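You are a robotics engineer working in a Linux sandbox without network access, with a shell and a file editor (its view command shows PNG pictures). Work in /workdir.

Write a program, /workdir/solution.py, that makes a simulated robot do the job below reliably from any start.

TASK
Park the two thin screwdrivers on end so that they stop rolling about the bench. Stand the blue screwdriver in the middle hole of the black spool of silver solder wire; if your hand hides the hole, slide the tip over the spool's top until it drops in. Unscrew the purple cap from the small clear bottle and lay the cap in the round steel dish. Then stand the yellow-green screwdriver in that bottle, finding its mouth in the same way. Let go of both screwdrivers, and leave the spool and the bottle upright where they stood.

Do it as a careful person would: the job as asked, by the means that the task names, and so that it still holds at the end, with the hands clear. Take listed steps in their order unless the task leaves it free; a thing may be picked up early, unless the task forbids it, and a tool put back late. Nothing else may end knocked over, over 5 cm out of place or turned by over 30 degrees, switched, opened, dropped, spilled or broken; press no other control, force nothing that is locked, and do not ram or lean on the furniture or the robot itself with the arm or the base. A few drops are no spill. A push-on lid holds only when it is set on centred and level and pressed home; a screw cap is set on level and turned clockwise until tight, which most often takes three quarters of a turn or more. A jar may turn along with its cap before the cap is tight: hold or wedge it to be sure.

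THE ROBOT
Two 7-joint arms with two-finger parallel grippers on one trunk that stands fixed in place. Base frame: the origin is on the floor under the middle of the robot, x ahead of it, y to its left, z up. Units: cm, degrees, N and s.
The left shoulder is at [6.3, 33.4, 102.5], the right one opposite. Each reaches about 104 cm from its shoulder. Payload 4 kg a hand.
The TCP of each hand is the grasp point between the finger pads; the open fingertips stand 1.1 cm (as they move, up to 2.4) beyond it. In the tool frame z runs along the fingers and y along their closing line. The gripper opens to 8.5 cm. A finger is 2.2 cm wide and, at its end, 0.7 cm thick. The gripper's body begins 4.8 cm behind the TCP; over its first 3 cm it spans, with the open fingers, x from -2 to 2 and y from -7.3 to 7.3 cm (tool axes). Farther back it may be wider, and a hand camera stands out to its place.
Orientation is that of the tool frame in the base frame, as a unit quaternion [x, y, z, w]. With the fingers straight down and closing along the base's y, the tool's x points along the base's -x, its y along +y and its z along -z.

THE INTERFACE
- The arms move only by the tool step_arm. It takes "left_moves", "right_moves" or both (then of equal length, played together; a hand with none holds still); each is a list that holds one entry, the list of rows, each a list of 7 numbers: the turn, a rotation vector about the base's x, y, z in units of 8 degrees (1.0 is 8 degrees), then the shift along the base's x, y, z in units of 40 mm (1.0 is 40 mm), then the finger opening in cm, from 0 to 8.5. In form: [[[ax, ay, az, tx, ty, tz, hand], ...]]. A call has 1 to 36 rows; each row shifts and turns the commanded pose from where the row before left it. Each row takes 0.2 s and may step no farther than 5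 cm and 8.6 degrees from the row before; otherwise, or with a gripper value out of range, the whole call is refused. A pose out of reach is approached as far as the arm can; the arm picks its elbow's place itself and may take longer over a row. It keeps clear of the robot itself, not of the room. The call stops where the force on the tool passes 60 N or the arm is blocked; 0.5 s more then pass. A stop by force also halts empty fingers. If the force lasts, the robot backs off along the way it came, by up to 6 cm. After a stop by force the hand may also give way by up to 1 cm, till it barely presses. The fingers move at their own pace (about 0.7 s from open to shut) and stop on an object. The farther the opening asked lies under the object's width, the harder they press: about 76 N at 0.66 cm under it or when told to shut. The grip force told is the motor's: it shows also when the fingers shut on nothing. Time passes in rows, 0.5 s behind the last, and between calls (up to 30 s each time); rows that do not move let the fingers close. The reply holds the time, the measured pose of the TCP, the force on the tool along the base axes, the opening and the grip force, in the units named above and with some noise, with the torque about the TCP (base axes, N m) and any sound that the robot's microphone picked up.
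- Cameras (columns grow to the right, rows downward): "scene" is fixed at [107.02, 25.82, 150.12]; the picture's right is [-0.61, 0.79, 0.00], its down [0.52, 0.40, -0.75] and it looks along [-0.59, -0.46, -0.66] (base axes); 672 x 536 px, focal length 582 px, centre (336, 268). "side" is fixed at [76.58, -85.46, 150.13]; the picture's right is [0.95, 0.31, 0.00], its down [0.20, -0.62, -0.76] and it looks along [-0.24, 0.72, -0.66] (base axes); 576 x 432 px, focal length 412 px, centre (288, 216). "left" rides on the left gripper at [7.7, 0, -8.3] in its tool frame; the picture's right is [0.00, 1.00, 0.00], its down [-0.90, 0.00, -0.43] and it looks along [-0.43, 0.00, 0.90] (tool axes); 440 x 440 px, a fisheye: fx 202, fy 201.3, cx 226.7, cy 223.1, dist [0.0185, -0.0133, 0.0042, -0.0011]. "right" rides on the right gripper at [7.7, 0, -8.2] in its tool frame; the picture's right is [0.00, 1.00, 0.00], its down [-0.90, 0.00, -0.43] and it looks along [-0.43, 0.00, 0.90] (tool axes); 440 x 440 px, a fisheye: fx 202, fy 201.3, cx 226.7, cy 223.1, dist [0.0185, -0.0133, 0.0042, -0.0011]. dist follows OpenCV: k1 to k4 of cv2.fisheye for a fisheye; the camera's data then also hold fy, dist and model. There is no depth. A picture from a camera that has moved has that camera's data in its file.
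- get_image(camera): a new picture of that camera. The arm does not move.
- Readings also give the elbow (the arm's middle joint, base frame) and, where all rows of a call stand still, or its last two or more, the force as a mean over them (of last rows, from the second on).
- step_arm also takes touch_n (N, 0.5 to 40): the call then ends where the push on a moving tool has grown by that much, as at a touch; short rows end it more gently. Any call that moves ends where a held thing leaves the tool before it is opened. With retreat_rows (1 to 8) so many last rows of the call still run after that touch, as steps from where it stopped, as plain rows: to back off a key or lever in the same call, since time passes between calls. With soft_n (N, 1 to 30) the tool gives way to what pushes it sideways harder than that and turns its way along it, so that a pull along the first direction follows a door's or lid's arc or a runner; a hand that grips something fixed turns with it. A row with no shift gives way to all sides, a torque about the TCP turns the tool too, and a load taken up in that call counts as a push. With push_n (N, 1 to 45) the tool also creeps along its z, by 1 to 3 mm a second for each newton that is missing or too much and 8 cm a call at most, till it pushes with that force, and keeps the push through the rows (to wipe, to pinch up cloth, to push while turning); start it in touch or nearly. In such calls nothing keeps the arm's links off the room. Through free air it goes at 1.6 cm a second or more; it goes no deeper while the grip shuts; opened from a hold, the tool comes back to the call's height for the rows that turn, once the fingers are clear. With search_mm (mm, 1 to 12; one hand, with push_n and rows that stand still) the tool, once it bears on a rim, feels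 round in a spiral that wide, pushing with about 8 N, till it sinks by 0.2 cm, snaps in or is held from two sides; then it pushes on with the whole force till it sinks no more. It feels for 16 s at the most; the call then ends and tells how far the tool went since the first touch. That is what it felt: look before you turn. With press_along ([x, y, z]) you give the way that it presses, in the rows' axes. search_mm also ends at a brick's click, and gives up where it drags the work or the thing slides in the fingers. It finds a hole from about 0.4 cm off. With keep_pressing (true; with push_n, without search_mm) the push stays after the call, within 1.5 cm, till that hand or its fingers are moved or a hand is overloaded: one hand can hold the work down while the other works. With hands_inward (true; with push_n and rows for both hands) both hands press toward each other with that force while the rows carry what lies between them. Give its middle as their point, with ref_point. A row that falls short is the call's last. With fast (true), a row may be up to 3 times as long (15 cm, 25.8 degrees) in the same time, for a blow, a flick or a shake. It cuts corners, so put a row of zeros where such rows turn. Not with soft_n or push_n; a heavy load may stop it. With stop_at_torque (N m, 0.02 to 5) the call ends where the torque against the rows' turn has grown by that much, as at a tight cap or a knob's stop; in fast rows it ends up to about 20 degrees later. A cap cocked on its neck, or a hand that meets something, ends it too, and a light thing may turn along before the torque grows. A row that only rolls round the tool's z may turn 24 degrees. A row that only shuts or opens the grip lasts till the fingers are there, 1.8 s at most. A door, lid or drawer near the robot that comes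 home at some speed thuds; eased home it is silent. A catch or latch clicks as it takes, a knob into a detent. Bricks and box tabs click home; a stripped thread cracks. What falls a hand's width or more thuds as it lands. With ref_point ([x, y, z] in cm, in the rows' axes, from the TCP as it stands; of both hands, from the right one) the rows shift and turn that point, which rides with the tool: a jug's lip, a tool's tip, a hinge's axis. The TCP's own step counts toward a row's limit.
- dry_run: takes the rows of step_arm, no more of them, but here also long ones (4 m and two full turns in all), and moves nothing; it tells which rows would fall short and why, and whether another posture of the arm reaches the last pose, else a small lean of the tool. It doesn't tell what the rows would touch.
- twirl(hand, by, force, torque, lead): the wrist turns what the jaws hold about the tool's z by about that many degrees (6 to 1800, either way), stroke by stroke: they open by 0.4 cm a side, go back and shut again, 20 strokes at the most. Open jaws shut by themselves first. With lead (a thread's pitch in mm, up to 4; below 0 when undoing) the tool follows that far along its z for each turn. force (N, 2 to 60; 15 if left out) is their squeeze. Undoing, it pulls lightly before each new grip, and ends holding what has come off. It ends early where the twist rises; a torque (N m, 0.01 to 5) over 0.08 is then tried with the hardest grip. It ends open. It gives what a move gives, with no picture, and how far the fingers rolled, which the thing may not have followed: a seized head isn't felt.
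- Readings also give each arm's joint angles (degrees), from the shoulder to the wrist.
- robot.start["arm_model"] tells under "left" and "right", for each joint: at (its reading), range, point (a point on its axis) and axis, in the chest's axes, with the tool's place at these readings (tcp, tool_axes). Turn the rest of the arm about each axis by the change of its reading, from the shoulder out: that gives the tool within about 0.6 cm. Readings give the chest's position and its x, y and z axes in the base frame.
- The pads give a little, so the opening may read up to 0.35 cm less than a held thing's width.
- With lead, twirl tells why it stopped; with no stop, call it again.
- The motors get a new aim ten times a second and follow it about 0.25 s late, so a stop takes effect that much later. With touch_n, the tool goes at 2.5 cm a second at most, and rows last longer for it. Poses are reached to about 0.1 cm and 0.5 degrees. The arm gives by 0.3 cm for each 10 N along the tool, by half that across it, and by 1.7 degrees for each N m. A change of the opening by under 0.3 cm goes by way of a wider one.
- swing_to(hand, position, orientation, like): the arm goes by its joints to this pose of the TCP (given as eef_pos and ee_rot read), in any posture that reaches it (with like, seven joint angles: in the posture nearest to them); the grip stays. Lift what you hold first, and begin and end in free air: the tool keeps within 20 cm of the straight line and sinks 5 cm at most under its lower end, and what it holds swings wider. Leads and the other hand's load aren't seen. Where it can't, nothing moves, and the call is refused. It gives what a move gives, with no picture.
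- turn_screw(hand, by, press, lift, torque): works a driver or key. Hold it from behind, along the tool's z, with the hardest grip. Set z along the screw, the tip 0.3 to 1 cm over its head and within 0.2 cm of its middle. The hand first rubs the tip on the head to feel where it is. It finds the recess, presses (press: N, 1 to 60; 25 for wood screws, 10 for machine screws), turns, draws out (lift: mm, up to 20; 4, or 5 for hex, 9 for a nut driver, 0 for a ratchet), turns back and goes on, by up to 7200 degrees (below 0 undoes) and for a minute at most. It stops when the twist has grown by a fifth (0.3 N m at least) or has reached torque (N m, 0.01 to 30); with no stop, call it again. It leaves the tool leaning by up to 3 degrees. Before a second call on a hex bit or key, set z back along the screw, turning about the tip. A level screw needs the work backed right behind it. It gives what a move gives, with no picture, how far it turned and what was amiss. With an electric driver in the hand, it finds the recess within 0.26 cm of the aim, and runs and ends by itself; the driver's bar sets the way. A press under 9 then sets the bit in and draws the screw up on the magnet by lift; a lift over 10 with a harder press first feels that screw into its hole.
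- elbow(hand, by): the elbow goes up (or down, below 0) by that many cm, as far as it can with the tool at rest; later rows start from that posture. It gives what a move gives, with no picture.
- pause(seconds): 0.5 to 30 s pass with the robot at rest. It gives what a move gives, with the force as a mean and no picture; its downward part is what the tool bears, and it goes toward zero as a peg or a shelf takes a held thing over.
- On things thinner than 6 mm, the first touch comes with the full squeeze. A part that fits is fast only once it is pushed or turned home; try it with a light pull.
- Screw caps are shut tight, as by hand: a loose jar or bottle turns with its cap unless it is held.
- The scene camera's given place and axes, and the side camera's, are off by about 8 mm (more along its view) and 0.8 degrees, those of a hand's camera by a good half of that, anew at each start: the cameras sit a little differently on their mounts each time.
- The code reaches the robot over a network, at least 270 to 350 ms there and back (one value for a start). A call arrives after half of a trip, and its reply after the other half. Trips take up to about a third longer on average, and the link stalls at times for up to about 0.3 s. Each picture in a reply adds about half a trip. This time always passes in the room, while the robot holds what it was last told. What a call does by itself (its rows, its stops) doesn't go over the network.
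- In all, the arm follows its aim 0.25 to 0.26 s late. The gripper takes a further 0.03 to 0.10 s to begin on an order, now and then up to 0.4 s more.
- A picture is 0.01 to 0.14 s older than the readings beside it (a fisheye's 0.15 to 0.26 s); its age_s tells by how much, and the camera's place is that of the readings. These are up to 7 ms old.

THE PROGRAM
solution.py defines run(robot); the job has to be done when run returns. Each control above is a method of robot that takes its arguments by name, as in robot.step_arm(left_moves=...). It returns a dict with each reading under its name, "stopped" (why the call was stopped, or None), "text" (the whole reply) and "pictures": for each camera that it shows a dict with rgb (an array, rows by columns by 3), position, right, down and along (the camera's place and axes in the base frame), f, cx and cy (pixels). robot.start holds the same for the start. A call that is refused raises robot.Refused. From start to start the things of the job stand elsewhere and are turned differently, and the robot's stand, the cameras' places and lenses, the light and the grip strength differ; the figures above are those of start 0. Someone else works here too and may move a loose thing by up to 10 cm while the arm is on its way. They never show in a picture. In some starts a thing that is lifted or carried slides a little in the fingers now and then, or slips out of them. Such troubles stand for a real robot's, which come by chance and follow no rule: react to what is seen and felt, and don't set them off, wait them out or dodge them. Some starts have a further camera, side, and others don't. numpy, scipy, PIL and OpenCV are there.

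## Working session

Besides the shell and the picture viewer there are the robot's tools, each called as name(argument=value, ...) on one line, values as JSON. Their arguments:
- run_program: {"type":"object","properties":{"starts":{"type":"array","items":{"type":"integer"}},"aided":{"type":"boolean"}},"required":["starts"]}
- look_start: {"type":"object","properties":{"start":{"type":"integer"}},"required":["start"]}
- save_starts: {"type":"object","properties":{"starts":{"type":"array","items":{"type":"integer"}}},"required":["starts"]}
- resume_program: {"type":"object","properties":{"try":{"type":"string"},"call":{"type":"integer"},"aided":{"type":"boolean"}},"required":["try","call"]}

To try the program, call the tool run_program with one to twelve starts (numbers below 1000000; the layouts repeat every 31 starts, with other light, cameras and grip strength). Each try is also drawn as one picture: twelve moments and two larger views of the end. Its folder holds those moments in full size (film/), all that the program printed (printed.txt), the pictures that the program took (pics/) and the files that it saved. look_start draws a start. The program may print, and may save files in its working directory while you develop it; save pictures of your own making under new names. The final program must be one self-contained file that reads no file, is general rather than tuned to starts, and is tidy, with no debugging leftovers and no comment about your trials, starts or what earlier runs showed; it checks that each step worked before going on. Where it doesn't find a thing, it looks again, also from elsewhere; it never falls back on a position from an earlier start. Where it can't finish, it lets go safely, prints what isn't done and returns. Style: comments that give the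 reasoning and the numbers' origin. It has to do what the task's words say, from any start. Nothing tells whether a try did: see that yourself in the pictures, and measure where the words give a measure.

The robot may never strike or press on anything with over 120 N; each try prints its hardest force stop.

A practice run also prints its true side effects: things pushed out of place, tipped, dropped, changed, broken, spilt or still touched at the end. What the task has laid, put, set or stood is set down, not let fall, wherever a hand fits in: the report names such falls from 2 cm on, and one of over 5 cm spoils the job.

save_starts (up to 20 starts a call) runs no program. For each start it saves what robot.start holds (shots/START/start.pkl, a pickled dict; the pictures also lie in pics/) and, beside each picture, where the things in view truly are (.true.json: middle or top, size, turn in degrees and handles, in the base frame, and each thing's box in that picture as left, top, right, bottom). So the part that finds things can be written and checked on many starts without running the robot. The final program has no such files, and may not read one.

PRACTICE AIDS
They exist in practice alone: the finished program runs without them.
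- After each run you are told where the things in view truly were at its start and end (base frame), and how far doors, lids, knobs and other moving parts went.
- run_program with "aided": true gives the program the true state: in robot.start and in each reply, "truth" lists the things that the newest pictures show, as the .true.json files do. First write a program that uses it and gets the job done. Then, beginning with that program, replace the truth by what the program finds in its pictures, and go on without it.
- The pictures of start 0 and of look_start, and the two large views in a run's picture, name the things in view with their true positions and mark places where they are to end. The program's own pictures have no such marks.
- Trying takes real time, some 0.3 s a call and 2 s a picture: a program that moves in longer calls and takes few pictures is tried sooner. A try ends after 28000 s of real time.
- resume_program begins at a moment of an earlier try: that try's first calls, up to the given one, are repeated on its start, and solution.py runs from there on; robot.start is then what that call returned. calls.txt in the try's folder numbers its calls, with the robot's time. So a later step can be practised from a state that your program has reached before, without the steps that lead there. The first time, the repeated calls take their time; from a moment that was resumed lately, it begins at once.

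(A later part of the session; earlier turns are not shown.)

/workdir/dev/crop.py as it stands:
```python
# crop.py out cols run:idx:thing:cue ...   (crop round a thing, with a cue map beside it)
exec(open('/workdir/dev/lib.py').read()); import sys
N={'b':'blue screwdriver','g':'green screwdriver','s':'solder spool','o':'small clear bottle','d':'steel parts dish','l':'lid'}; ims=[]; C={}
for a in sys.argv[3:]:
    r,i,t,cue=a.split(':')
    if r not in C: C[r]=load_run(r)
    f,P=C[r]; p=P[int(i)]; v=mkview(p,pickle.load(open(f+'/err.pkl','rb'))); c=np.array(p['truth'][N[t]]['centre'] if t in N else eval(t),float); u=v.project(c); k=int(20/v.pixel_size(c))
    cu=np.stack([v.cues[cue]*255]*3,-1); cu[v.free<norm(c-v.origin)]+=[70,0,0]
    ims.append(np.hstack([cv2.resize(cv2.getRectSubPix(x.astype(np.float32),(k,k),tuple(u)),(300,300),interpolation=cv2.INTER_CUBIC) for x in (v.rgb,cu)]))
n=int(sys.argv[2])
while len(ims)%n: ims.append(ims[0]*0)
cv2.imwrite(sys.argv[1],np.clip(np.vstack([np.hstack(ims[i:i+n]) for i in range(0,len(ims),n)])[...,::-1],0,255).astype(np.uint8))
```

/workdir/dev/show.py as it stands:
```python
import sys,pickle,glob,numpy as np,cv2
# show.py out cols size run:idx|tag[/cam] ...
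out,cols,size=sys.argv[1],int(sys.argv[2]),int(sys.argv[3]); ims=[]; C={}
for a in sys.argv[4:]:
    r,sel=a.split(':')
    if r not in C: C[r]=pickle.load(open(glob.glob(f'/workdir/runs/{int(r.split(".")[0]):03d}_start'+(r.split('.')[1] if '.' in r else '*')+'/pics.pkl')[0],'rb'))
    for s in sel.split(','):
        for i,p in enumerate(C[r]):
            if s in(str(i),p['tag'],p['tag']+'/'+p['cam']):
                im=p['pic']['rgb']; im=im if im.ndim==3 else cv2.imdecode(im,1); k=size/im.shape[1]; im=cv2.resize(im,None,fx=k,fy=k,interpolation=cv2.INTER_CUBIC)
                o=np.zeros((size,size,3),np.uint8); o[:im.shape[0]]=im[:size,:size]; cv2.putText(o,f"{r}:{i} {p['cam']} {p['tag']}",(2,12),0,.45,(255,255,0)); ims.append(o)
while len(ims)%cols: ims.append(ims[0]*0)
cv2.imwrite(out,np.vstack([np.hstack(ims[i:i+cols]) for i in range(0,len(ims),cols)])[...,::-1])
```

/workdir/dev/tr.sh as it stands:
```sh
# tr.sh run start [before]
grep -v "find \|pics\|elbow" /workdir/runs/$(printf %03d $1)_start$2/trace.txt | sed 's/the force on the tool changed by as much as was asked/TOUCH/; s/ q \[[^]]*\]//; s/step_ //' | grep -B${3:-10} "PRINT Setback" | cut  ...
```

run_program(starts=[39,40,41,42,43,44,45,46,47,48,49,50], aided=true)

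```text
start 39: the program ran to its end; ended at 504 s after 318 calls; force stops 0; side effects: none; picture: runs/016_start39/film.png
truly, at the start (base frame, cm): blue screwdriver middle [54.2, -3.9, 78.5], turned -2.0 degrees; solder spool middle [58.4, 7.5, 79.4], turned 170.0 degrees; small clear bottle middle [72.4, -28.5, 83.6], turned 41.0 degrees; steel parts dish middle [72.7, -56.6, 80.1], turned 149.0 degrees; green screwdriver middle [57.8, -26.3, 78.4], turned 54.0 degrees; lid middle [72.4, -28.5, 88.6], turned 41.0 degrees
truly, at the end (base frame, cm): blue screwdriver middle [57.0, 7.2, 83.2], turned -44.0 degrees; solder spool middle [58.4, 7.5, 79.4], turned 170.0 degrees; small clear bottle middle [72.2, -28.6, 83.6], turned 41.0 degrees; steel parts dish middle [72.7, -56.6, 80.1], turned 149.0 degrees; green screwdriver middle [72.0, -28.3, 85.1], turned -168.0 degrees; usb plug middle [84.6, 56.5, 110.0], turned 108.0 degrees; earbud middle [86.7, 55.3, 112.1], turned 130.0 degrees; thick usb cable middle [84.9, 55.9, 121.7]; lid middle [72.8, -56.8, 79.3], turned 10.0 degrees; charging cable middle [88.6, 20.6, 78.2]; neckband pod middle [88.0, 61.5, 105.9], turned 141.0 degrees; usb plug middle [92.7, 58.4, 106.6], turned 129.0 degrees
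truly, parts that move: charger switch turns from -9 (shut) to 9 (open) degrees: -9 at the start, -9 to -9 on the way, -9 at the end; heater knob turns from 0 (shut) to 120 (open) degrees: 0 at the start, 0 to 0 on the way, 0 at the end; top bench drawer unit drawer slides from 0 (shut) to 273 (open) mm: 0 at the start, 0 to 0 on the way, 0 at the end
Done: both screwdrivers stand and the cap lies in the dish.
calls 318 pics 104 cpu 34

start 40: the program ran to its end; ended at 560 s after 358 calls; force stops 0; side effects: none; picture: runs/016_start40/film.png
truly, at the start (base frame, cm): blue screwdriver middle [72.4, 21.1, 78.5], turned 61.0 degrees; solder spool middle [77.0, 12.6, 79.4], turned 145.0 degrees; small clear bottle middle [63.0, -29.7, 83.6], turned -177.0 degrees; steel parts dish middle [77.3, -37.0, 80.1], turned -136.0 degrees; green screwdriver middle [76.4, -10.0, 78.4], turned -55.0 degrees; lid middle [63.0, -29.7, 88.6], turned -177.0 degrees; usb plug middle [89.6, 61.6, 110.0], turned 108.0 degrees
truly, at the end (base frame, cm): blue screwdriver middle [76.9, 14.1, 83.1], turned -56.0 degrees; solder spool middle [77.0, 12.6, 79.4], turned 145.0 degrees; small clear bottle middle [63.0, -29.7, 83.6], turned -177.0 degrees; steel parts dish middle [77.3, -37.0, 80.1], turned -136.0 degrees; green screwdriver middle [62.6, -29.7, 85.1], turned -99.0 degrees; lid middle [77.4, -37.1, 79.3], turned 96.0 degrees; usb plug middle [89.6, 61.6, 110.0], turned 108.0 degrees; charging cable middle [93.6, 25.7, 78.2]; earbud middle [91.7, 60.4, 112.1], turned 130.0 degrees
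truly, parts that move: charger switch turns from -9 (shut) to 9 (open) degrees: -9 at the start, -9 to -9 on the way, -9 at the end
Setback: the right hand has lost what it held.
Done: both screwdrivers stand and the cap lies in the dish.
calls 358 pics 120 cpu 40

start 41: the program ran to its end; ended at 548 s after 369 calls; force stops 0; side effects: none; picture: runs/016_start41/film.png
truly, at the start (base frame, cm): blue screwdriver middle [65.5, 11.1, 78.5], turned 28.0 degrees; solder spool middle [80.0, 5.9, 79.4], turned 168.0 degrees; small clear bottle middle [66.5, -21.6, 83.6], turned 45.0 degrees; steel parts dish middle [69.2, -35.9, 80.1], turned -91.0 degrees; green screwdriver middle [77.7, -8.7, 78.4], turned 117.0 degrees; lid middle [66.5, -21.6, 88.6], turned 45.0 degrees
truly, at the end (base frame, cm): blue screwdriver middle [81.3, 6.7, 83.1], turned -78.0 degrees; solder spool middle [80.0, 5.9, 79.4], turned 168.0 degrees; small clear bottle middle [66.4, -21.6, 83.6], turned 44.0 degrees; steel parts dish middle [69.2, -35.9, 80.1], turned -91.0 degrees; green screwdriver middle [66.0, -21.4, 85.1], turned -140.0 degrees; lid middle [69.0, -35.6, 79.3], turned 29.0 degrees; usb plug middle [89.6, 61.5, 110.0], turned 108.0 degrees; charging cable middle [93.6, 25.6, 78.2]
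truly, parts that move: charger switch turns from -9 (shut) to 9 (open) degrees: -9 at the start, -9 to -9 on the way, -9 at the end
Setback: the cap has moved.
Setback: the cap has moved.
Done: both screwdrivers stand and the cap lies in the dish.
calls 369 pics 128 cpu 47

start 42: the program ran to its end; ended at 561 s after 366 calls; force stops 0; side effects: none; picture: runs/016_start42/film.png
truly, at the start (base frame, cm): blue screwdriver middle [63.1, -16.0, 78.5], turned 76.0 degrees; solder spool middle [62.6, 13.9, 79.4], turned -10.0 degrees; small clear bottle middle [61.8, -38.8, 83.6], turned 24.0 degrees; steel parts dish middle [76.0, -54.7, 80.1], turned -93.0 degrees; green screwdriver middle [75.3, -25.5, 78.4], turned -100.0 degrees; lid middle [61.8, -38.8, 88.6], turned 24.0 degrees
truly, at the end (base frame, cm): blue screwdriver middle [61.9, 12.6, 83.2], turned -166.0 degrees; solder spool middle [62.6, 13.9, 79.4], turned -10.0 degrees; small clear bottle middle [61.6, -39.0, 83.6], turned 22.0 degrees; steel parts dish middle [76.0, -54.7, 80.1], turned -93.0 degrees; green screwdriver middle [61.6, -38.7, 85.1], turned -159.0 degrees; lid middle [76.1, -54.8, 79.3], turned -97.0 degrees; usb plug middle [84.6, 61.5, 110.0], turned 108.0 degrees; charging cable middle [88.6, 25.6, 78.2]
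truly, parts that move: charger switch turns from -9 (shut) to 9 (open) degrees: -9 at the start, -9 to -9 on the way, -9 at the end; heater knob turns from 0 (shut) to 120 (open) degrees: 0 at the start, 0 to 0 on the way, 0 at the end
Done: both screwdrivers stand and the cap lies in the dish.
calls 366 pics 116 cpu 38

start 43: the program ran to its end; ended at 832 s after 520 calls; force stops 0; side effects: none; picture: runs/016_start43/film.png
truly, at the start (base frame, cm): blue screwdriver middle [69.1, 18.9, 78.5], turned -44.0 degrees; solder spool middle [80.2, 7.2, 79.4], turned 36.0 degrees; small clear bottle middle [59.7, -39.5, 83.6], turned 107.0 degrees; steel parts dish middle [74.2, -44.4, 80.1], turned -25.0 degrees; green screwdriver middle [76.6, -26.4, 78.4], turned 27.0 degrees; lid middle [59.7, -39.5, 88.6], turned 107.0 degrees
truly, at the end (base frame, cm): blue screwdriver middle [81.3, 7.3, 83.2], turned -64.0 degrees; solder spool middle [79.9, 7.2, 79.4], turned 37.0 degrees; small clear bottle middle [59.7, -39.6, 83.6], turned 106.0 degrees; steel parts dish middle [74.2, -44.4, 80.1], turned -25.0 degrees; green screwdriver middle [59.8, -39.0, 85.1], turned -30.0 degrees; lid middle [74.2, -44.4, 79.3], turned 47.0 degrees; usb plug middle [89.6, 56.6, 110.0], turned 108.0 degrees; earbud middle [91.7, 55.4, 112.1], turned 130.0 degrees; thick usb cable middle [89.9, 56.0, 121.7]; earbud middle [92.6, 55.3, 120.3], turned 127.0 degrees; earphone cable middle [91.9, 55.5, 122.1]
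truly, parts that move: top bench drawer unit drawer slides from 0 (shut) to 273 (open) mm: 0 at the start, 0 to 0 on the way, 0 at the end; charger switch turns from -9 (shut) to 9 (open) degrees: -9 at the start, -9 to -9 on the way, -9 at the end
Setback: the blue screwdriver can't be turned upright as it is held.
Setback: the blue screwdriver can't be turned upright as it is held.
Done: both screwdrivers stand and the cap lies in the dish.
calls 520 pics 172 cpu 56

start 44: the program ran to its end; ended at 562 s after 389 calls; force stops 0; side effects: none; picture: runs/016_start44/film.png
truly, at the start (base frame, cm): blue screwdriver middle [63.8, 2.1, 78.5], turned 110.0 degrees; solder spool middle [74.1, 1.0, 79.4], turned -74.0 degrees; small clear bottle middle [77.4, -19.2, 83.6], turned 12.0 degrees; steel parts dish middle [77.1, -37.2, 80.1], turned -150.0 degrees; green screwdriver middle [66.5, -18.7, 78.4], turned -170.0 degrees
truly, at the end (base frame, cm): blue screwdriver middle [75.4, 1.7, 83.2], turned -159.0 degrees; solder spool middle [74.1, 1.0, 79.4], turned -75.0 degrees; small clear bottle middle [77.4, -19.3, 83.6], turned 11.0 degrees; steel parts dish middle [77.1, -37.2, 80.1], turned -150.0 degrees; green screwdriver middle [77.0, -19.1, 85.1], turned -140.0 degrees; lid middle [77.1, -37.0, 79.3], turned -93.0 degrees; usb plug middle [89.6, 61.6, 110.0], turned 108.0 degrees; charging cable middle [93.6, 25.7, 78.2]; earbud middle [91.7, 60.4, 112.1], turned 130.0 degrees
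truly, parts that move: charger switch turns from -9 (shut) to 9 (open) degrees: -9 at the start, -9 to -9 on the way, -9 at the end
Done: both screwdrivers stand and the cap lies in the dish.
calls 389 pics 104 cpu 32

start 45: the program ran to its end; ended at 712 s after 462 calls; force stops 0; side effects: none; picture: runs/016_start45/film.png
truly, at the start (base frame, cm): blue screwdriver middle [55.7, -21.2, 78.5], turned -126.0 degrees; solder spool middle [64.2, 21.1, 79.4], turned -102.0 degrees; small clear bottle middle [74.2, -30.0, 83.6], turned 97.0 degrees; steel parts dish middle [71.3, -46.1, 80.1], turned -68.0 degrees; green screwdriver middle [66.6, -5.1, 78.4], turned 45.0 degrees
truly, at the end (base frame, cm): blue screwdriver middle [65.5, 21.8, 83.1], turned -89.0 degrees; solder spool middle [64.2, 21.1, 79.4], turned -102.0 degrees; small clear bottle middle [74.2, -30.0, 83.6], turned 97.0 degrees; steel parts dish middle [71.3, -46.1, 80.1], turned -68.0 degrees; green screwdriver middle [74.3, -29.5, 85.1], turned -130.0 degrees; lid middle [71.4, -46.0, 79.3], turned 84.0 degrees; charging cable middle [88.6, 30.6, 78.2]
truly, parts that move: charger switch turns from -9 (shut) to 9 (open) degrees: -9 at the start, -9 to -9 on the way, -9 at the end; heater knob turns from 0 (shut) to 120 (open) degrees: 0 at the start, 0 to 0 on the way, 0 at the end
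Setback: the blue screwdriver has moved.
Setback: the right hand has lost what it held.
Setback: the right hand has lost what it held.
Setback: the right hand has lost what it held.
Done: both screwdrivers stand and the cap lies in the dish.
calls 462 pics 152 cpu 59

start 46: the program ran to its end; ended at 535 s after 364 calls; force stops 0; side effects: none; picture: runs/016_start46/film.png
truly, at the start (base frame, cm): blue screwdriver middle [73.0, -5.8, 78.5], turned 64.0 degrees; solder spool middle [59.9, 5.2, 79.4], turned 150.0 degrees; small clear bottle middle [55.2, -23.3, 83.6], turned 23.0 degrees; steel parts dish middle [69.9, -39.8, 80.1], turned -75.0 degrees; green screwdriver middle [63.2, -19.7, 78.4], turned 156.0 degrees; lid middle [55.2, -23.3, 88.6], turned 23.0 degrees
truly, at the end (base frame, cm): blue screwdriver middle [58.5, 5.6, 83.2], turned 41.0 degrees; solder spool middle [59.9, 5.2, 79.4], turned 150.0 degrees; small clear bottle middle [55.0, -23.3, 83.6], turned 24.0 degrees; steel parts dish middle [69.9, -39.8, 80.1], turned -75.0 degrees; green screwdriver middle [55.4, -23.8, 85.1], turned -140.0 degrees; lid middle [70.0, -39.7, 79.3], turned 7.0 degrees; charging cable middle [88.6, 25.6, 78.2]
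truly, parts that move: charger switch turns from -9 (shut) to 9 (open) degrees: -9 at the start, -9 to -9 on the way, -9 at the end
Done: both screwdrivers stand and the cap lies in the dish.
calls 364 pics 120 cpu 39

start 47: the program ran to its end; ended at 727 s after 495 calls; force stops 0; side effects: none; picture: runs/016_start47/film.png
truly, at the start (base frame, cm): blue screwdriver middle [66.6, 8.5, 78.5], turned 58.0 degrees; solder spool middle [60.1, 18.1, 79.4], turned -144.0 degrees; small clear bottle middle [59.8, -22.5, 83.6], turned 48.0 degrees; steel parts dish middle [63.9, -39.7, 80.1], turned -89.0 degrees; green screwdriver middle [80.7, -12.2, 78.4], turned -24.0 degrees; lid middle [59.8, -22.5, 88.6], turned 48.0 degrees
truly, at the end (base frame, cm): blue screwdriver middle [60.3, 19.6, 83.1], turned -44.0 degrees; solder spool middle [60.1, 18.1, 79.4], turned -144.0 degrees; small clear bottle middle [59.6, -22.3, 83.6], turned 53.0 degrees; steel parts dish middle [63.9, -39.7, 80.1], turned -89.0 degrees; green screwdriver middle [59.9, -22.7, 85.1], turned 36.0 degrees; lid middle [64.0, -40.1, 79.3], turned 42.0 degrees; usb plug middle [89.6, 61.5, 110.0], turned 108.0 degrees; charging cable middle [93.6, 25.6, 78.2]
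truly, parts that move: charger switch turns from -9 (shut) to 9 (open) degrees: -9 at the start, -9 to -9 on the way, -9 at the end
Setback: the left hand has lost what it held.
Setback: the left hand has lost what it held.
Done: both screwdrivers stand and the cap lies in the dish.
calls 495 pics 164 cpu 53

start 48: the program ran to its end; ended at 485 s after 319 calls; force stops 0; side effects: none; picture: runs/016_start48/film.png
truly, at the start (base frame, cm): blue screwdriver middle [79.0, -20.9, 78.5], turned 46.0 degrees; solder spool middle [67.9, 9.8, 79.4], turned 5.0 degrees; small clear bottle middle [60.7, -4.9, 83.6], turned -131.0 degrees; steel parts dish middle [79.4, -44.0, 80.1], turned 18.0 degrees; green screwdriver middle [68.1, -15.8, 78.4], turned 159.0 degrees; lid middle [60.7, -4.9, 88.6], turned -131.0 degrees
truly, at the end (base frame, cm): blue screwdriver middle [68.3, 11.2, 83.2], turned -9.0 degrees; solder spool middle [67.9, 9.8, 79.4], turned 5.0 degrees; small clear bottle middle [60.7, -4.9, 83.6], turned -131.0 degrees; steel parts dish middle [79.4, -44.0, 80.1], turned 18.0 degrees; green screwdriver middle [60.3, -4.6, 85.1], turned -130.0 degrees; lid middle [79.0, -43.6, 79.3], turned -71.0 degrees; usb plug middle [89.6, 61.5, 110.0], turned 108.0 degrees; charging cable middle [93.6, 25.6, 78.2]
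truly, parts that move: charger switch turns from -9 (shut) to 9 (open) degrees: -9 at the start, -9 to -9 on the way, -9 at the end; top bench drawer unit drawer slides from 0 (shut) to 273 (open) mm: 0 at the start, 0 to 0 on the way, 0 at the end; heater knob turns from 0 (shut) to 120 (open) degrees: 0 at the start, 0 to 0 on the way, 0 at the end
Done: both screwdrivers stand and the cap lies in the dish.
calls 319 pics 108 cpu 37

start 49: the program ran to its end; ended at 548 s after 364 calls; force stops 0; side effects: none; picture: runs/016_start49/film.png
truly, at the start (base frame, cm): blue screwdriver middle [64.8, -22.6, 78.5], turned 75.0 degrees; solder spool middle [67.7, 28.3, 79.4], turned 61.0 degrees; small clear bottle middle [59.1, -9.8, 83.6], turned -122.0 degrees; steel parts dish middle [65.2, -43.9, 80.1], turned 160.0 degrees; green screwdriver middle [57.3, 9.8, 78.4], turned 167.0 degrees; lid middle [59.1, -9.8, 88.6], turned -122.0 degrees
truly, at the end (base frame, cm): blue screwdriver middle [67.6, 26.8, 83.2], turned -5.0 degrees; solder spool middle [67.7, 28.3, 79.4], turned 61.0 degrees; small clear bottle middle [59.2, -9.9, 83.6], turned -121.0 degrees; steel parts dish middle [65.2, -43.9, 80.1], turned 160.0 degrees; green screwdriver middle [58.9, -9.7, 85.1], turned -130.0 degrees; lid middle [65.0, -43.6, 79.3], turned -151.0 degrees; usb plug middle [84.6, 61.5, 110.0], turned 108.0 degrees; charging cable middle [88.6, 25.6, 78.2]; earbud middle [86.7, 60.3, 112.1], turned 130.0 degrees; thick usb cable middle [84.9, 60.9, 121.7]; earbud middle [87.6, 60.3, 120.3], turned 127.0 degrees; earphone cable middle [86.9, 60.4, 122.1]; usb plug middle [86.0, 62.1, 121.7], turned 139.0 degrees
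truly, parts that move: charger switch turns from -9 (shut) to 9 (open) degrees: -9 at the start, -9 to -9 on the way, -9 at the end
Setback: the blue screwdriver has moved.
Done: both screwdrivers stand and the cap lies in the dish.
calls 364 pics 116 cpu 46

start 50: the program ran to its end; ended at 661 s after 429 calls; force stops 0; side effects: none; picture: runs/016_start50/film.png
truly, at the start (base frame, cm): blue screwdriver middle [72.0, 33.4, 78.5], turned 130.0 degrees; solder spool middle [69.1, 13.2, 79.4], turned 65.0 degrees; small clear bottle middle [79.3, -19.6, 83.6], turned 71.0 degrees; steel parts dish middle [73.9, -35.3, 80.1], turned 91.0 degrees; green screwdriver middle [84.5, 1.0, 78.4], turned -75.0 degrees
truly, at the end (base frame, cm): blue screwdriver middle [69.7, 11.8, 83.1], turned 174.0 degrees; solder spool middle [69.1, 13.2, 79.4], turned 65.0 degrees; small clear bottle middle [79.3, -19.7, 83.6], turned 73.0 degrees; steel parts dish middle [73.9, -35.3, 80.1], turned 91.0 degrees; green screwdriver middle [79.0, -19.5, 85.1], turned -87.0 degrees; lid middle [74.0, -34.8, 79.3], turned 26.0 degrees
truly, parts that move: charger switch turns from -9 (shut) to 9 (open) degrees: -9 at the start, -9 to -9 on the way, -9 at the end; top bench drawer unit drawer slides from 0 (shut) to 273 (open) mm: 0 at the start, 0 to 0 on the way, 0 at the end
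Setback: the fingers missed the blue screwdriver.
Done: both screwdrivers stand and the cap lies in the dish.
calls 429 pics 140 cpu 48
```

```bash
cd /workdir; for s in 40 45 47 50; do echo "=== $s"; sh dev/tr.sh 16 $s 9; done
```

```text
=== 40
[251]   r 4 4.0 t 394.4 [74.81, -11.16, 81.22] F [0.2, -0.3, 0.1] g 3.24  
[252]   r 18 2.5 t 398.2 [74.86, -11.16, 80.47] F [1.0, -0.3, 1.3] g 3.24  stopped in row 14 (right hand): TOUCH
[254]   r 2  t 400.9 [74.87, -11.16, 80.61] F [0.7, 0.2, -0.3] g 3.24  
[255]   r 1  t 402.2 [74.88, -11.16, 80.62] F [0.22, -0.06, 0.04] g 1.44  
[256]   r 1  t 403.9 [74.88, -11.17, 80.62] F [0.01, 0.14, 0.1] g 0.64  
[257]   r 5  t 406.0 [74.83, -11.09, 83.56] F [0.4, -0.1, 0.4] g 0.64  
[257] >> lay_down 
[258]     TRUTH green screwdriver [76.4, -10.0, 81.3] -> [68.2, -6.7, 78.4] -17.0 0
[258]   r 7  t 409.5 [67.96, -7.81, 83.5] F [-0.2, -1.0, 0.0] g 0.01  stopped in row 7 (right hand): the held thing left the tool; the commanded pose is now the measured one
[259] PRINT Setback: the right hand has lost what it held.
=== 45
[59]   r 6  t 111.5 [58.78, -23.35, 94.49] F [0.4, -0.2, -0.2] g 3.22  
[61]    go True 0.0s
[66]    find_standing (0.10 ([65.58 24.43 88.15] [-0.15 -0.36 -0.92])) 0.4s
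[67]     TRUTH blue screwdriver [55.7, -21.2, 78.5] -> [55.9, -21.7, 78.5] -125.0 1
[67]   r 3  t 119.4 [58.79, -23.3, 85.7] F [0.3, -0.5, 0.0] g 3.22  
[68]     TRUTH blue screwdriver [55.9, -21.7, 78.5] -> [58.5, -27.8, 78.5] -123.0 1
[68]    go True 0.0s
[69]     TRUTH blue screwdriver [58.5, -27.8, 78.5] -> [59.4, -29.8, 78.5] -123.0 1
[73]    find_standing (0.10 ([65.39 24.41 88.33] [-0.09 -0.34 -0.93])) 0.4s
[73] PRINT Setback: the blue screwdriver has moved.
--
[278]   r 18 2.5 t 440.9 [62.79, -0.93, 80.47] F [0.4, 0.4, 1.3] g 3.24  stopped in row 14 (right hand): TOUCH
[280]   r 2  t 443.5 [62.78, -0.95, 80.61] F [1.1, -0.1, 0.2] g 3.24  
[281]   r 1  t 444.8 [62.79, -0.95, 80.61] F [0.11, 0.33, -0.05] g 1.43  
[282]   r 1  t 446.3 [62.78, -0.95, 80.61] F [-0.07, 0.06, 0.3] g 0.8  
[283]   r 5  t 448.1 [62.8, -0.88, 83.57] F [0.2, -0.7, -0.4] g 0.8  
[283] >> insert 
[283] >> take_stance 
[284]     TRUTH green screwdriver [66.7, -5.0, 81.3] -> [65.7, -4.4, 78.4] 43.0 0
[284]   r 9  t 451.2 [62.39, -1.12, 101.8] F [-0.4, -0.6, -0.1] g 0.0  heard: thud | stopped in row 9 (right hand): the held thing left the tool; the commanded pose is now the measured one
[285] PRINT Setback: the right hand has lost what it held.
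--
[317]   r 1  t 496.1 [62.03, -0.3, 80.61] F [-0.18, -0.17, -0.07] g 1.44  
[318]   r 1  t 497.6 [62.03, -0.3, 80.61] F [-0.08, 0.2, 0.32] g 0.77  
[319]   r 5  t 499.5 [62.0, -0.21, 83.62] F [0.6, 0.2, -0.5] g 0.77  
[319] >> insert 
[319] >> take_stance 
[320]   r 9  t 502.2 [61.6, -0.45, 101.6] F [0.3, -0.2, -0.5] g 0.77  
[321]   r 8  t 505.5 [64.65, -9.07, 108.21] F [-0.9, -0.2, -0.8] g 0.77  
[322]     TRUTH green screwdriver [67.2, -12.4, 104.1] -> [64.6, -10.3, 78.4] -135.0 135
[322]   r 8  t 507.9 [69.72, -22.3, 108.46] F [-0.3, 0.0, 0.1] g 0.0  heard: thud
[322] PRINT Setback: the right hand has lost what it held.
--
[354]   r 18 2.5 t 552.2 [60.59, -6.21, 80.56] F [0.5, -0.3, 0.5] g 3.21  stopped in row 13 (right hand): TOUCH
[356]   r 2  t 554.9 [60.6, -6.21, 80.68] F [-0.9, -0.2, -0.2] g 3.21  
[357]   r 1  t 556.2 [60.61, -6.2, 80.69] F [-0.01, -0.49, 0.16] g 1.42  
[358]   r 1  t 557.6 [60.61, -6.2, 80.69] F [-0.02, -0.13, -0.04] g 0.75  
[359]   r 5  t 559.6 [60.59, -6.24, 83.6] F [-0.5, 0.8, -0.1] g 0.75  
[359] >> insert 
[359] >> take_stance 
[360]     TRUTH green screwdriver [64.6, -10.3, 81.3] -> [64.5, -9.4, 78.4] -49.0 90
[360]   r 9  t 562.0 [60.77, -6.68, 93.23] F [1.4, -0.9, 1.3] g 0.0  stopped in row 7 (right hand): the held thing left the tool; the commanded pose is now the measured one
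[361] PRINT Setback: the right hand has lost what it held.
=== 47
[313]   l 18 2.5 t 467.6 [69.54, -2.25, 80.57] F [0.7, -0.3, -0.7] g 3.16  stopped in row 12 (left hand): TOUCH
[315]   l 2  t 470.2 [69.57, -2.25, 80.68] F [-0.1, 0.5, -0.5] g 3.16  
[316]   l 1  t 471.5 [69.57, -2.26, 80.69] F [-0.01, 0.03, 0.17] g 1.35  
[317]   l 1  t 472.9 [69.58, -2.25, 80.69] F [0.12, 0.0, 0.18] g 0.8  
[318]   l 5  t 474.8 [69.6, -2.29, 83.59] F [0.7, 0.5, -0.5] g 0.8  
[318] >> insert 
[318] >> take_stance 
[319]     TRUTH green screwdriver [69.0, -8.2, 81.3] -> [68.1, -7.0, 78.4] -89.0 90
[319]   l 10  t 477.2 [68.3, -0.91, 92.8] F [0.3, 0.1, -0.1] g 0.0  stopped in row 8 (left hand): the held thing left the tool; the commanded pose is now the measured one
[320] PRINT Setback: the left hand has lost what it held.
--
[354]   l 1  t 524.4 [68.2, -1.24, 80.67] F [-0.16, 0.07, 0.03] g 0.79  
[355]   l 5  t 526.2 [68.2, -1.22, 83.63] F [1.3, -1.3, -0.7] g 0.79  
[355] >> insert 
[355] >> take_stance 
[356]   l 10  t 529.2 [63.46, 6.23, 90.37] F [0.0, -0.3, -0.9] g 0.79  
[358]   l 9  t 533.5 [64.22, 10.48, 94.54] F [0.3, 0.1, -0.5] g 0.79  
[360]   l 9  t 538.0 [64.93, -3.48, 100.82] F [0.0, 0.4, -0.4] g 0.86  
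[361]     TRUTH green screwdriver [67.2, -3.5, 85.9] -> [72.0, 2.0, 78.4] 138.0 135
[362]   l 10  t 540.3 [64.89, -3.59, 100.84] F [-0.2, -0.1, -0.3] g 0.02  stopped in row 1 (left hand): the held thing left the tool; the commanded pose is now the measured one
[363] PRINT Setback: the left hand has lost what it held.
=== 50
[75]     TRUTH blue screwdriver [72.0, 33.4, 78.5] -> [67.3, 37.1, 78.5] 155.0 1
[75]   l 3  t 128.8 [68.83, 30.97, 83.06] F [0.1, -1.0, 0.3] g 3.2  
[76]   l 4 4.0 t 130.4 [68.87, 30.96, 81.11] F [0.7, 0.2, -0.3] g 3.2  
[77]   l 18 2.5 t 134.2 [68.92, 30.87, 80.5] F [1.0, 0.2, 0.6] g 3.2  stopped in row 14 (left hand): TOUCH
[79]   l 2  t 136.8 [68.91, 30.88, 80.61] F [-0.3, 0.5, 1.3] g 3.2  
[80]   l 1  t 138.1 [68.92, 30.88, 80.63] F [0.19, -0.02, 0.2] g 1.59  
[81]   l 1  t 139.5 [68.92, 30.88, 80.63] F [0.14, 0.15, -0.11] g 0.02  
[82]   l 1  t 140.9 [68.92, 30.88, 80.63] F [0.0, 0.06, 0.02] g 3.2  
[83]   l 6  t 143.0 [68.91, 31.05, 85.63] F [0.2, 0.5, -0.7] g 3.2  
[83] PRINT Setback: the fingers missed the blue screwdriver.
```

```bash
cd /workdir && grep -n "find cap\|PRINT\|pics" runs/016_start41/trace.txt | tail -42 | cut -c1-150; sh dev/tr.sh 16 43 22 | head -60
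```

```text
98:[101]   pics 30 (le ri sc si) measure
109:[111]   pics 34 (le ri sc si) let_go
122:[123]   pics 38 (le ri sc si) survey
129:[123] PRINT Next: unscrew the cap.
140:[136]   pics 42 (le ri sc si) reach_for_bottle
149:[143]   pics 46 (le ri sc si) reach_for_bottle
158:[148]   pics 50 (le sc si) uncap
166:[153]   pics 53 (le sc si) uncap
179:[163]   pics 56 (le ri sc si) unscrew
231:[210]   pics 60 (le ri sc si) lay_in_dish
238:[219]   pics 64 (le ri sc si) set_cap_down
249:[231]   pics 68 (le ri sc si) survey
253:[231]    find cap near (0.73 [ 68.98 -35.78  77.92] False)
258:[231] PRINT Next: stand the yellow-green screwdriver in the bottle.
265:[240]   pics 72 (le ri sc si) pick
273:[240]    find cap near (0.66 [ 68.59 -36.24  77.92] False)
276:[247]   pics 76 (le ri sc si) pick
284:[247]    find cap near (0.51 [ 68.42 -37.61  77.92] False)
285:[247] PRINT Setback: the cap has moved.
291:[255]   pics 80 (le ri sc si) survey
295:[255]    find cap near (0.72 [ 68.99 -35.77  77.92] False)
300:[255] PRINT Next: stand the yellow-green screwdriver in the bottle.
307:[264]   pics 84 (le ri sc si) pick
315:[264]    find cap near (0.67 [ 68.62 -36.34  77.92] False)
318:[271]   pics 88 (le ri sc si) pick
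326:[271]    find cap near (0.49 [ 68.44 -38.05  77.92] False)
327:[271] PRINT Setback: the cap has moved.
333:[279]   pics 92 (le ri sc si) survey
337:[279]    find cap near (0.72 [ 68.98 -35.75  77.92] False)
342:[279] PRINT Next: stand the yellow-green screwdriver in the bottle.
349:[288]   pics 96 (le ri sc si) pick
357:[288]    find cap near (0.71 [ 68.57 -36.34  77.92] False)
360:[295]   pics 100 (le ri sc si) pick
368:[295]    find cap near (0.55 [ 69.17 -36.84  77.92] False)
394:[321]   pics 104 (ri le sc si) measure
404:[331]   pics 108 (ri le sc si) measure
415:[341]   pics 112 (le ri sc si) let_go
429:[354]   pics 116 (le ri sc si) survey
438:[361]   pics 120 (le ri sc si) close_look
441:[361]    find cap near (0.73 [ 68.97 -35.77  77.92] False)
453:[367]   pics 124 (le ri sc si) close_look
459:[369] PRINT Done: both screwdrivers stand and the cap lies in the dish.
[141]   l 28 2.0 t 235.8 [80.15, 6.11, 87.34] F [0.7, 0.7, 1.3] g 1.0  stopped in row 14 (left hand): TOUCH
[142] >> measure 
[147]    find_held (0.61 ([ 1.7  -0.    2.41] [-0.81 -0.   -0.59])) 0.1s
[148]   l 8  t 243.8 [81.23, 6.26, 92.26] F [0.3, -0.4, -0.8] g 1.0  
[148] >> measure 
[153]    find_held (0.56 ([ 1.84 -0.    2.47] [-0.78 -0.   -0.62])) 0.1s
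[153] >> take_stance 
[153] >> lay_down 
[154]   r 6  t 249.9 [62.46, 0.89, 112.89] F [-0.8, -0.9, 0.1] g 8.52  
[155]   r 6  t 252.0 [60.09, -18.28, 112.94] F [-0.3, 0.9, -0.2] g 8.52  
[156]   r 6  t 254.2 [58.75, -29.8, 106.47] F [-0.2, 0.3, 0.6] g 8.52  
[157]   l 7  t 256.5 [76.59, 13.74, 87.81] F [-0.5, 0.6, 0.1] g 1.0  
[158]   l 7  t 258.8 [71.75, 21.08, 83.46] F [-0.1, -0.6, -0.8] g 1.0  
[159]    go True 0.1s
[160]     TRUTH blue screwdriver [69.3, 18.6, 81.5] -> [69.2, 18.7, 79.3] -44.0 1
[160]   l 8 2.5 t 261.7 [71.7, 21.33, 81.18] F [-0.7, 0.7, 0.8] g 1.0  
[161]     TRUTH blue screwdriver [69.2, 18.7, 79.3] -> [69.2, 18.8, 78.5] -45.0 1
[161]   l 23 2.5 t 265.3 [71.72, 21.33, 80.42] F [0.4, 1.0, -0.3] g 1.0  stopped in row 13 (left hand): TOUCH
[163]   l 1  t 267.7 [71.66, 21.33, 80.57] F [-1.0, 0.5, 0.2] g 1.0  
[164]   l 1  t 269.4 [71.64, 21.34, 80.52] F [0.04, 0.25, -0.09] g 1.48  
[165]   l 1  t 270.7 [71.64, 21.34, 80.52] F [-0.25, 0.01, -0.23] g 3.25  
[166]   l 6  t 272.8 [71.74, 21.27, 85.55] F [0.9, -1.0, 0.6] g 3.25  
[166] PRINT Setback: the blue screwdriver can't be turned upright as it is held.
--
[215]   l 28 2.0 t 352.5 [80.22, 5.96, 87.24] F [0.0, -0.1, 1.0] g 1.01  stopped in row 11 (left hand): TOUCH
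[216] >> measure 
[221]    find_held (0.64 ([1.92 0.   2.43] [-0.79 -0.   -0.61])) 0.1s
[222]   l 8  t 360.4 [81.16, 5.97, 92.22] F [0.8, 0.1, 0.4] g 1.01  
[222] >> measure 
[227]    find_held (0.49 ([2.02 0.   2.47] [-0.82 -0.   -0.57])) 0.1s
[227] >> take_stance 
[227] >> lay_down 
[228]   r 6  t 367.4 [62.37, 0.79, 112.99] F [0.3, 0.6, 0.0] g 8.52  
[229]   r 6  t 369.5 [60.19, -18.24, 113.16] F [-0.1, 1.1, -0.1] g 8.52  
[230]   r 6  t 371.6 [58.92, -30.05, 106.42] F [0.1, 0.4, -1.5] g 8.52  
[231]   l 7  t 374.0 [76.48, 13.55, 87.82] F [-1.2, -0.2, -1.4] g 1.01  
[232]   l 7  t 376.5 [71.67, 21.06, 83.32] F [-0.9, -0.6, 0.3] g 1.01  
[233]    go True 0.1s
[234]     TRUTH blue screwdriver [69.2, 18.7, 81.4] -> [69.4, 18.6, 79.3] -45.0 2
[234]   l 8 2.5 t 379.3 [71.81, 21.12, 81.21] F [-0.3, -0.3, -0.3] g 1.01  
[235]     TRUTH blue screwdriver [69.4, 18.6, 79.3] -> [69.4, 18.6, 78.5] -45.0 2
[235]   l 23 2.5 t 382.9 [71.81, 21.11, 80.44] F [-0.2, 0.3, 0.1] g 1.01  stopped in row 14 (left hand): TOUCH
[237]   l 1  t 385.4 [71.84, 20.98, 80.53] F [-0.4, 0.9, 0.2] g 1.01  
[238]   l 1  t 386.6 [71.84, 21.0, 80.52] F [-0.12, 0.2, 0.01] g 1.52  
[239]   l 1  t 387.9 [71.84, 21.0, 80.51] F [-0.01, 0.17, 0.04] g 3.23  
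[240]   l 6  t 390.0 [71.8, 21.19, 85.38] F [-0.2, 0.1, 0.3] g 3.23  
[240] PRINT Setback: the blue screwdriver can't be turned upright as it is held.
```

```bash
cd /workdir && awk -F'[][]' '$2>=112 && $2<=153 || $2>=205&&$2<=227 || $2>=275&&$2<=305' runs/016_start43/trace.txt | sed 's/the force on the tool changed by as much as was asked/TOUCH/; s/step_ //' | grep -v "find [bdg]" | cut -c1-200; grep -h "find_standing" runs/016_*/trace.txt | sed 's/.*find_standing (//' | cut -c1-4 | sort -n | uniq -c | tr '\n' ' '
```

```text
[112] >> measure 
[117]   pics 38 (le ri sc si) measure
[117]    find_held (0.62 ([ 1.69 -0.    2.37] [-0.83 -0.   -0.55])) 0.1s
[117]    find spool near (0.78 [80.09  7.27 77.97] False)
[118]   l 8  t 201.5 [81.21, 6.0, 92.21] F [0.2, -0.6, -0.2] g 1.0 q [48, 79, 24, 35, 58, 71, -100]  
[118] >> measure 
[123]   pics 42 (le ri sc si) measure
[123]    find_held (0.51 ([ 2.38 -0.    1.64] [-1.   -0.    0.05])) 0.1s
[123]    find spool near (0.87 [80.1   7.24 77.97] False)
[124]   l 1  t 206.8 [81.27, 6.11, 92.15] F [0.0, 0.5, 0.5] g 1.0 q [48, 79, 24, 35, 58, 71, -100]  
[124] >> lower 
[125]     TRUTH blue screwdriver [81.8, 7.2, 88.3] -> [80.8, 7.2, 84.0] -51.0 79
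[125]   l 19 2.0 t 211.6 [80.22, 6.05, 87.86] F [-0.6, -0.1, 0.1] g 1.0 q [49, 82, 25, 37, 58, 70, -105]  
[126]     TRUTH blue screwdriver [80.8, 7.2, 84.0] -> [80.7, 7.2, 83.5] -51.0 79
[126]   l 28 2.0 t 214.2 [80.14, 6.07, 87.34] F [-0.6, 0.9, 0.6] g 1.0 q [49, 82, 25, 37, 58, 70, -106]  stopped in row 9 (left hand): TOUCH
[127] >> measure 
[132]   pics 46 (le ri sc si) measure
[132]    find_held (0.62 ([ 1.79 -0.    2.44] [-0.78 -0.   -0.62])) 0.1s
[132]    find spool near (0.78 [80.09  7.24 77.97] False)
[133]   l 8  t 222.1 [81.2, 6.08, 92.3] F [0.0, 0.2, 0.8] g 1.0 q [48, 79, 25, 35, 58, 71, -100]  
[133] >> measure 
[138]   pics 50 (le ri sc si) measure
[138]    find_held (0.51 ([ 2.35 -0.    1.62] [-1.   -0.    0.05])) 0.1s
[138]    find spool near (0.87 [80.07  7.26 77.97] False)
[139]   l 1  t 227.4 [81.08, 6.03, 92.24] F [0.6, -0.5, 1.1] g 1.0 q [48, 79, 25, 35, 58, 71, -100]  
[139] >> lower 
[140]     TRUTH blue screwdriver [81.6, 7.1, 88.4] -> [80.9, 7.1, 84.1] -51.0 79
[140]   l 19 2.0 t 232.1 [80.31, 6.04, 88.03] F [0.1, 0.0, -0.9] g 1.0 q [49, 82, 25, 36, 58, 70, -105]  
[141]     TRUTH blue screwdriver [80.9, 7.1, 84.1] -> [80.7, 7.2, 83.5] -51.0 79
[141]   l 28 2.0 t 235.8 [80.15, 6.11, 87.34] F [0.7, 0.7, 1.3] g 1.0 q [49, 82, 25, 37, 58, 70, -105]  stopped in row 14 (left hand): TOUCH
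[142] >> measure 
[147]   pics 54 (le ri sc si) measure
[147]    find_held (0.61 ([ 1.7  -0.    2.41] [-0.81 -0.   -0.59])) 0.1s
[147]    find spool near (0.76 [80.04  7.3  77.97] False)
[148]   l 8  t 243.8 [81.23, 6.26, 92.26] F [0.3, -0.4, -0.8] g 1.0 q [48, 79, 25, 35, 57, 71, -100]  
[148] >> measure 
[153]   pics 58 (le ri sc si) measure
[153]    find_held (0.56 ([ 1.84 -0.    2.47] [-0.78 -0.   -0.62])) 0.1s
[153]    find spool near (0.88 [80.07  7.26 77.97] False)
[153] >> take_stance 
[153] >> lay_down 
[205]   r 6  t 334.4 [60.17, -18.27, 112.92] F [-1.0, -0.6, -1.0] g 8.52 q [8, 15, -9, 81, 3, 57, 25]  
[206]   r 6  t 336.5 [62.58, 0.74, 112.74] F [-1.1, 0.5, -0.1] g 8.52 q [25, 29, -17, 62, 20, 63, 47]  
[207]   r 6  t 338.7 [63.72, 9.88, 103.06] F [-0.3, -0.7, 0.2] g 8.52 q [34, 37, -15, 68, 32, 46, 51]  
[207]    watch True 0.1s
[207]    take_stance (5.19 40.00 0.00 12.00)
[207] >> measure 
[212]   pics 74 (le ri sc si) measure
[212]    find_held (0.46 ([2.45 0.   1.67] [-1.   -0.    0.05])) 0.1s
[212]    find spool near (0.87 [80.08  7.23 77.97] False)
[213]   l 2  t 344.0 [81.09, 6.14, 92.15] F [-0.4, -0.3, 0.8] g 1.01 q [47, 79, 20, 36, 63, 72, -102]  
[213] >> lower 
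[214]     TRUTH blue screwdriver [81.7, 7.3, 88.4] -> [80.9, 7.2, 84.0] -48.0 80
[214]   l 19 2.0 t 349.4 [80.31, 6.02, 87.75] F [0.2, 0.9, -0.5] g 1.01 q [48, 82, 21, 36, 62, 72, -106]  
[215]     TRUTH blue screwdriver [80.9, 7.2, 84.0] -> [80.8, 7.1, 83.5] -48.0 80
[215]   l 28 2.0 t 352.5 [80.22, 5.96, 87.24] F [0.0, -0.1, 1.0] g 1.01 q [48, 83, 21, 36, 62, 72, -106]  stopped in row 11 (left hand): TOUCH
[216] >> measure 
[221]   pics 78 (le ri sc si) measure
[221]    find_held (0.64 ([1.92 0.   2.43] [-0.79 -0.   -0.61])) 0.1s
[221]    find spool near (0.78 [80.08  7.25 77.97] False)
[222]   l 8  t 360.4 [81.16, 5.97, 92.22] F [0.8, 0.1, 0.4] g 1.01 q [47, 79, 21, 35, 62, 72, -101]  
[222] >> measure 
[227]   pics 82 (le ri sc si) measure
[227]    find_held (0.49 ([2.02 0.   2.47] [-0.82 -0.   -0.57])) 0.1s
[227]    find spool near (0.88 [80.08  7.24 77.97] False)
[227] >> take_stance 
[227] >> lay_down 
[275]   l 7  t 443.6 [73.11, 19.18, 93.36] F [-0.1, -0.4, -0.1] g 1.01 q [14, 54, -4, 42, 11, 78, -60]  
[276]   l 7  t 446.0 [77.49, 11.87, 93.33] F [0.5, -1.0, 0.5] g 1.01 q [41, 55, 18, 61, 39, 52, -88]  
[277]   l 6  t 448.9 [81.15, 6.21, 92.38] F [0.7, 0.9, 0.0] g 1.01 q [56, 74, 38, 58, 59, 49, -114]  
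[278]   elbow l   t 450.9 [81.11, 6.17, 92.41] F [0.2, -0.2, -0.2] g 1.01 q [46, 70, 12, 58, 83, 62, -120]  left hand out of reach, approached as far as the arm can: row 1
[279]    go True 0.1s
[280]   r 6  t 453.6 [68.22, -22.94, 102.32] F [-0.2, -0.1, -0.9] g 8.52 q [-10, 42, -7, 59, -30, 76, 2]  
[281]   r 6  t 455.9 [79.41, -14.79, 97.69] F [0.9, 0.0, -0.3] g 8.52 q [-16, 73, -24, 39, -54, 77, 16]  
[282]   elbow r   t 457.4 [79.39, -14.79, 97.73] F [1.0, 0.7, -0.5] g 8.52 q [-13, 71, -14, 39, -63, 80, 18]  right hand out of reach, approached as far as the arm can: row 1
[282]    watch True 0.1s
[282]    take_stance (5.05 30.00 0.00 12.00)
[282] >> measure 
[287]   pics 98 (le ri sc si) measure
[287]    find_held (0.43 ([2.65 0.   1.68] [-1.   -0.    0.03])) 0.1s
[287]    find spool near (0.76 [80.07  7.27 77.97] False)
[288]   l 2  t 463.3 [80.66, 6.24, 91.99] F [-0.4, -0.1, 0.0] g 1.01 q [46, 69, 11, 58, 82, 62, -118]  
[288] >> lower 
[289]     TRUTH blue screwdriver [81.5, 7.1, 88.3] -> [80.6, 7.3, 83.8] -60.0 79
[289]   l 19 2.0 t 467.9 [79.73, 6.36, 87.54] F [0.0, -0.1, 0.1] g 1.01 q [46, 73, 11, 59, 84, 63, -123]  
[290]     TRUTH blue screwdriver [80.6, 7.3, 83.8] -> [80.4, 7.3, 83.5] -60.0 79
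[290]   l 28 2.0 t 471.0 [79.59, 6.34, 87.16] F [0.5, 1.1, 1.0] g 1.01 q [46, 73, 11, 59, 84, 63, -124]  stopped in row 11 (left hand): TOUCH
[291] >> measure 
[296]   pics 102 (le ri sc si) measure
[296]    find_held (0.48 ([2.46 0.   1.56] [-1.   -0.    0.04])) 0.1s
[296]    find spool near (0.66 [79.87  7.33 77.97] False)
[296] >> let_go 
[297]     TRUTH blue screwdriver [80.4, 7.3, 83.5] -> [80.9, 7.2, 83.3] -61.0 74
[297]   l 4  t 478.0 [80.33, 6.31, 87.1] F [-0.3, 0.4, 0.8] g 1.01 q [44, 72, 8, 57, 81, 61, -116]  
[298]     TRUTH blue screwdriver [80.9, 7.2, 83.3] -> [81.3, 7.3, 83.2] -64.0 69
[298]   l 1  t 479.4 [80.33, 6.34, 87.11] F [0.14, -0.04, -0.31] g 1.51 q [44, 72, 8, 57, 81, 61, -116]  
[299]   l 1  t 480.7 [80.33, 6.34, 87.11] F [0.2, -0.07, -0.11] g 2.24 q [44, 72, 8, 57, 81, 61, -116]  
[300]   l 1  t 482.0 [80.33, 6.34, 87.11] F [-0.13, 0.03, 0.22] g 4.52 q [44, 72, 8, 57, 81, 61, -116]  
[301]   l 8  t 484.5 [76.33, 3.87, 88.66] F [0.7, -0.1, 0.2] g 4.52 q [48, 69, 8, 62, 79, 64, -118]  
      2 0.01       3 0.03       2 0.04      16 0.05      22 0.06      11 0.07      28 0.08      18 0.09      11 0.10       4 0.11       5 0.12       4 0.13       1 0.14       1 0.15       1 0.18       1 0.20       3 0.33       3 0.34       3 0.36       6 0.37       5 0.40       5 0.41      16 0.42       8 0.43       5 0.44       8 0.45       2 0.46       1 0.47       5 0.48       5 0.49       2 0.50       6 0.51       5 0.52      12 0.53       1 0.54       5 0.55      11 0.56       5 0.57       6 0.58       7 0.59       7 0.60       9 0.61       8 0.62      11 0.63       5 0.64       6 0.65       6 0.66      12 0.67       7 0.68       5 0.69      10 0.70       1 0.72       2 0.74       1 0.75       2 0.76 
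```

```bash
cd /workdir && python3 dev/show.py /tmp/a.png 4 440 16.43:42,43,44,45,46,47,48,49
```

```text
(no output)
```

View /tmp/a.png

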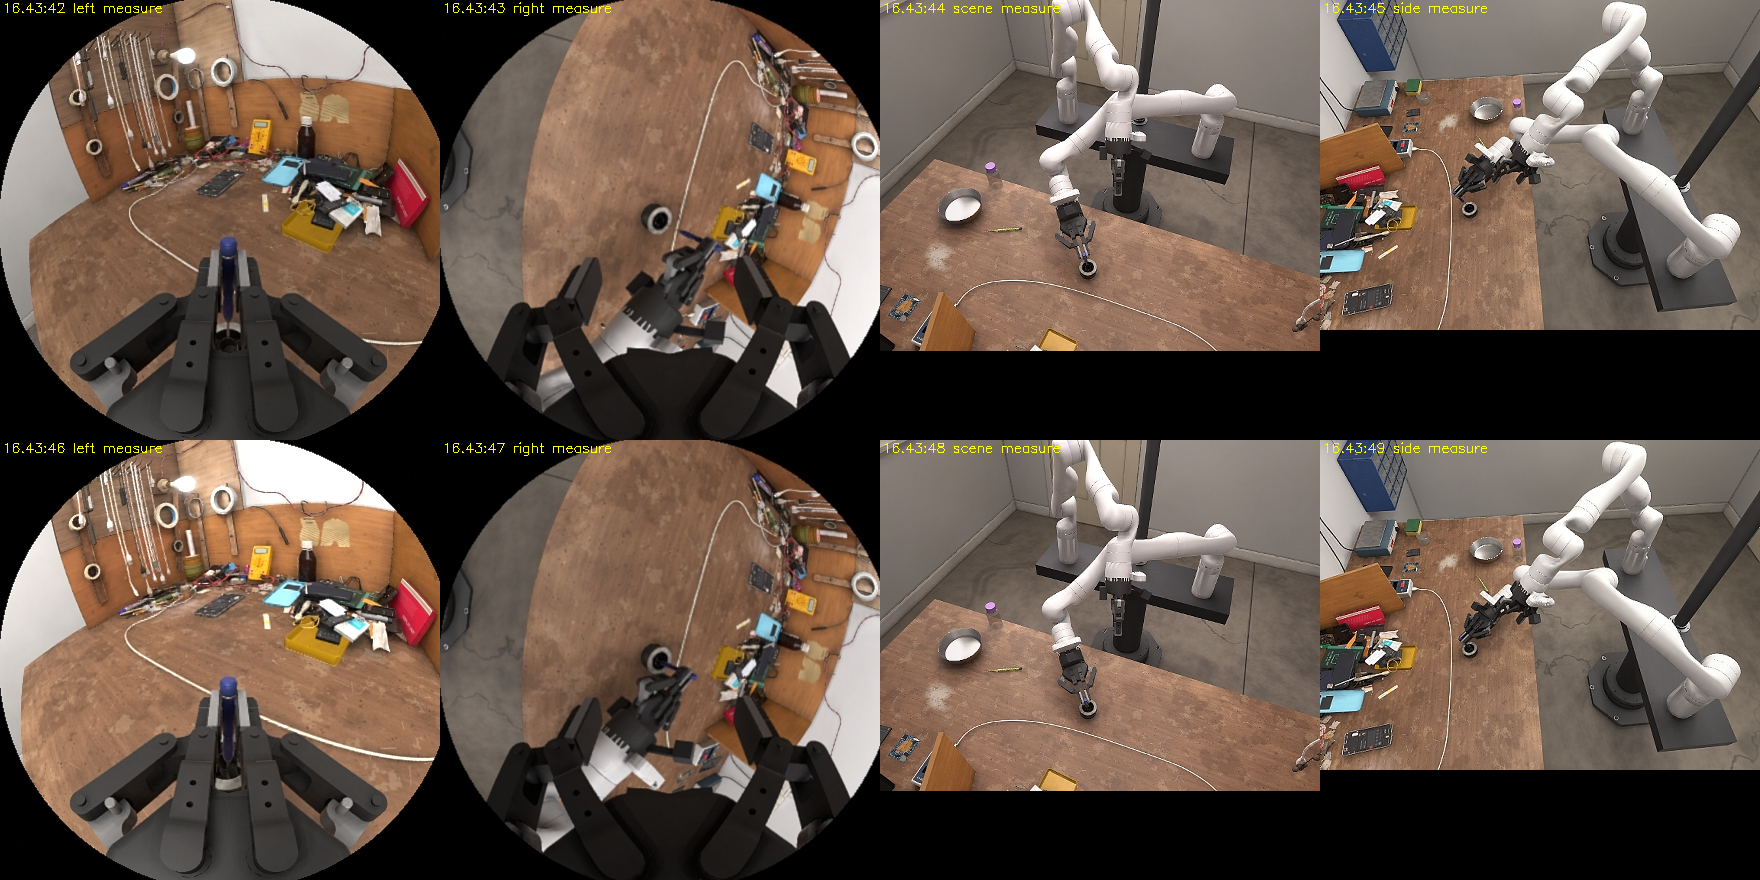

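```bash
cd /workdir && python3 dev/crop.py /tmp/a.png 3 16.43:43:b:blue 16.43:44:b:blue 16.43:45:b:blue 16.43:47:b:blue 16.43:48:b:blue 16.43:49:b:blue 16.41:76:l:purple 16.41:77:l:purple 16.41:78:l:purple
```

```text
(no output)
```

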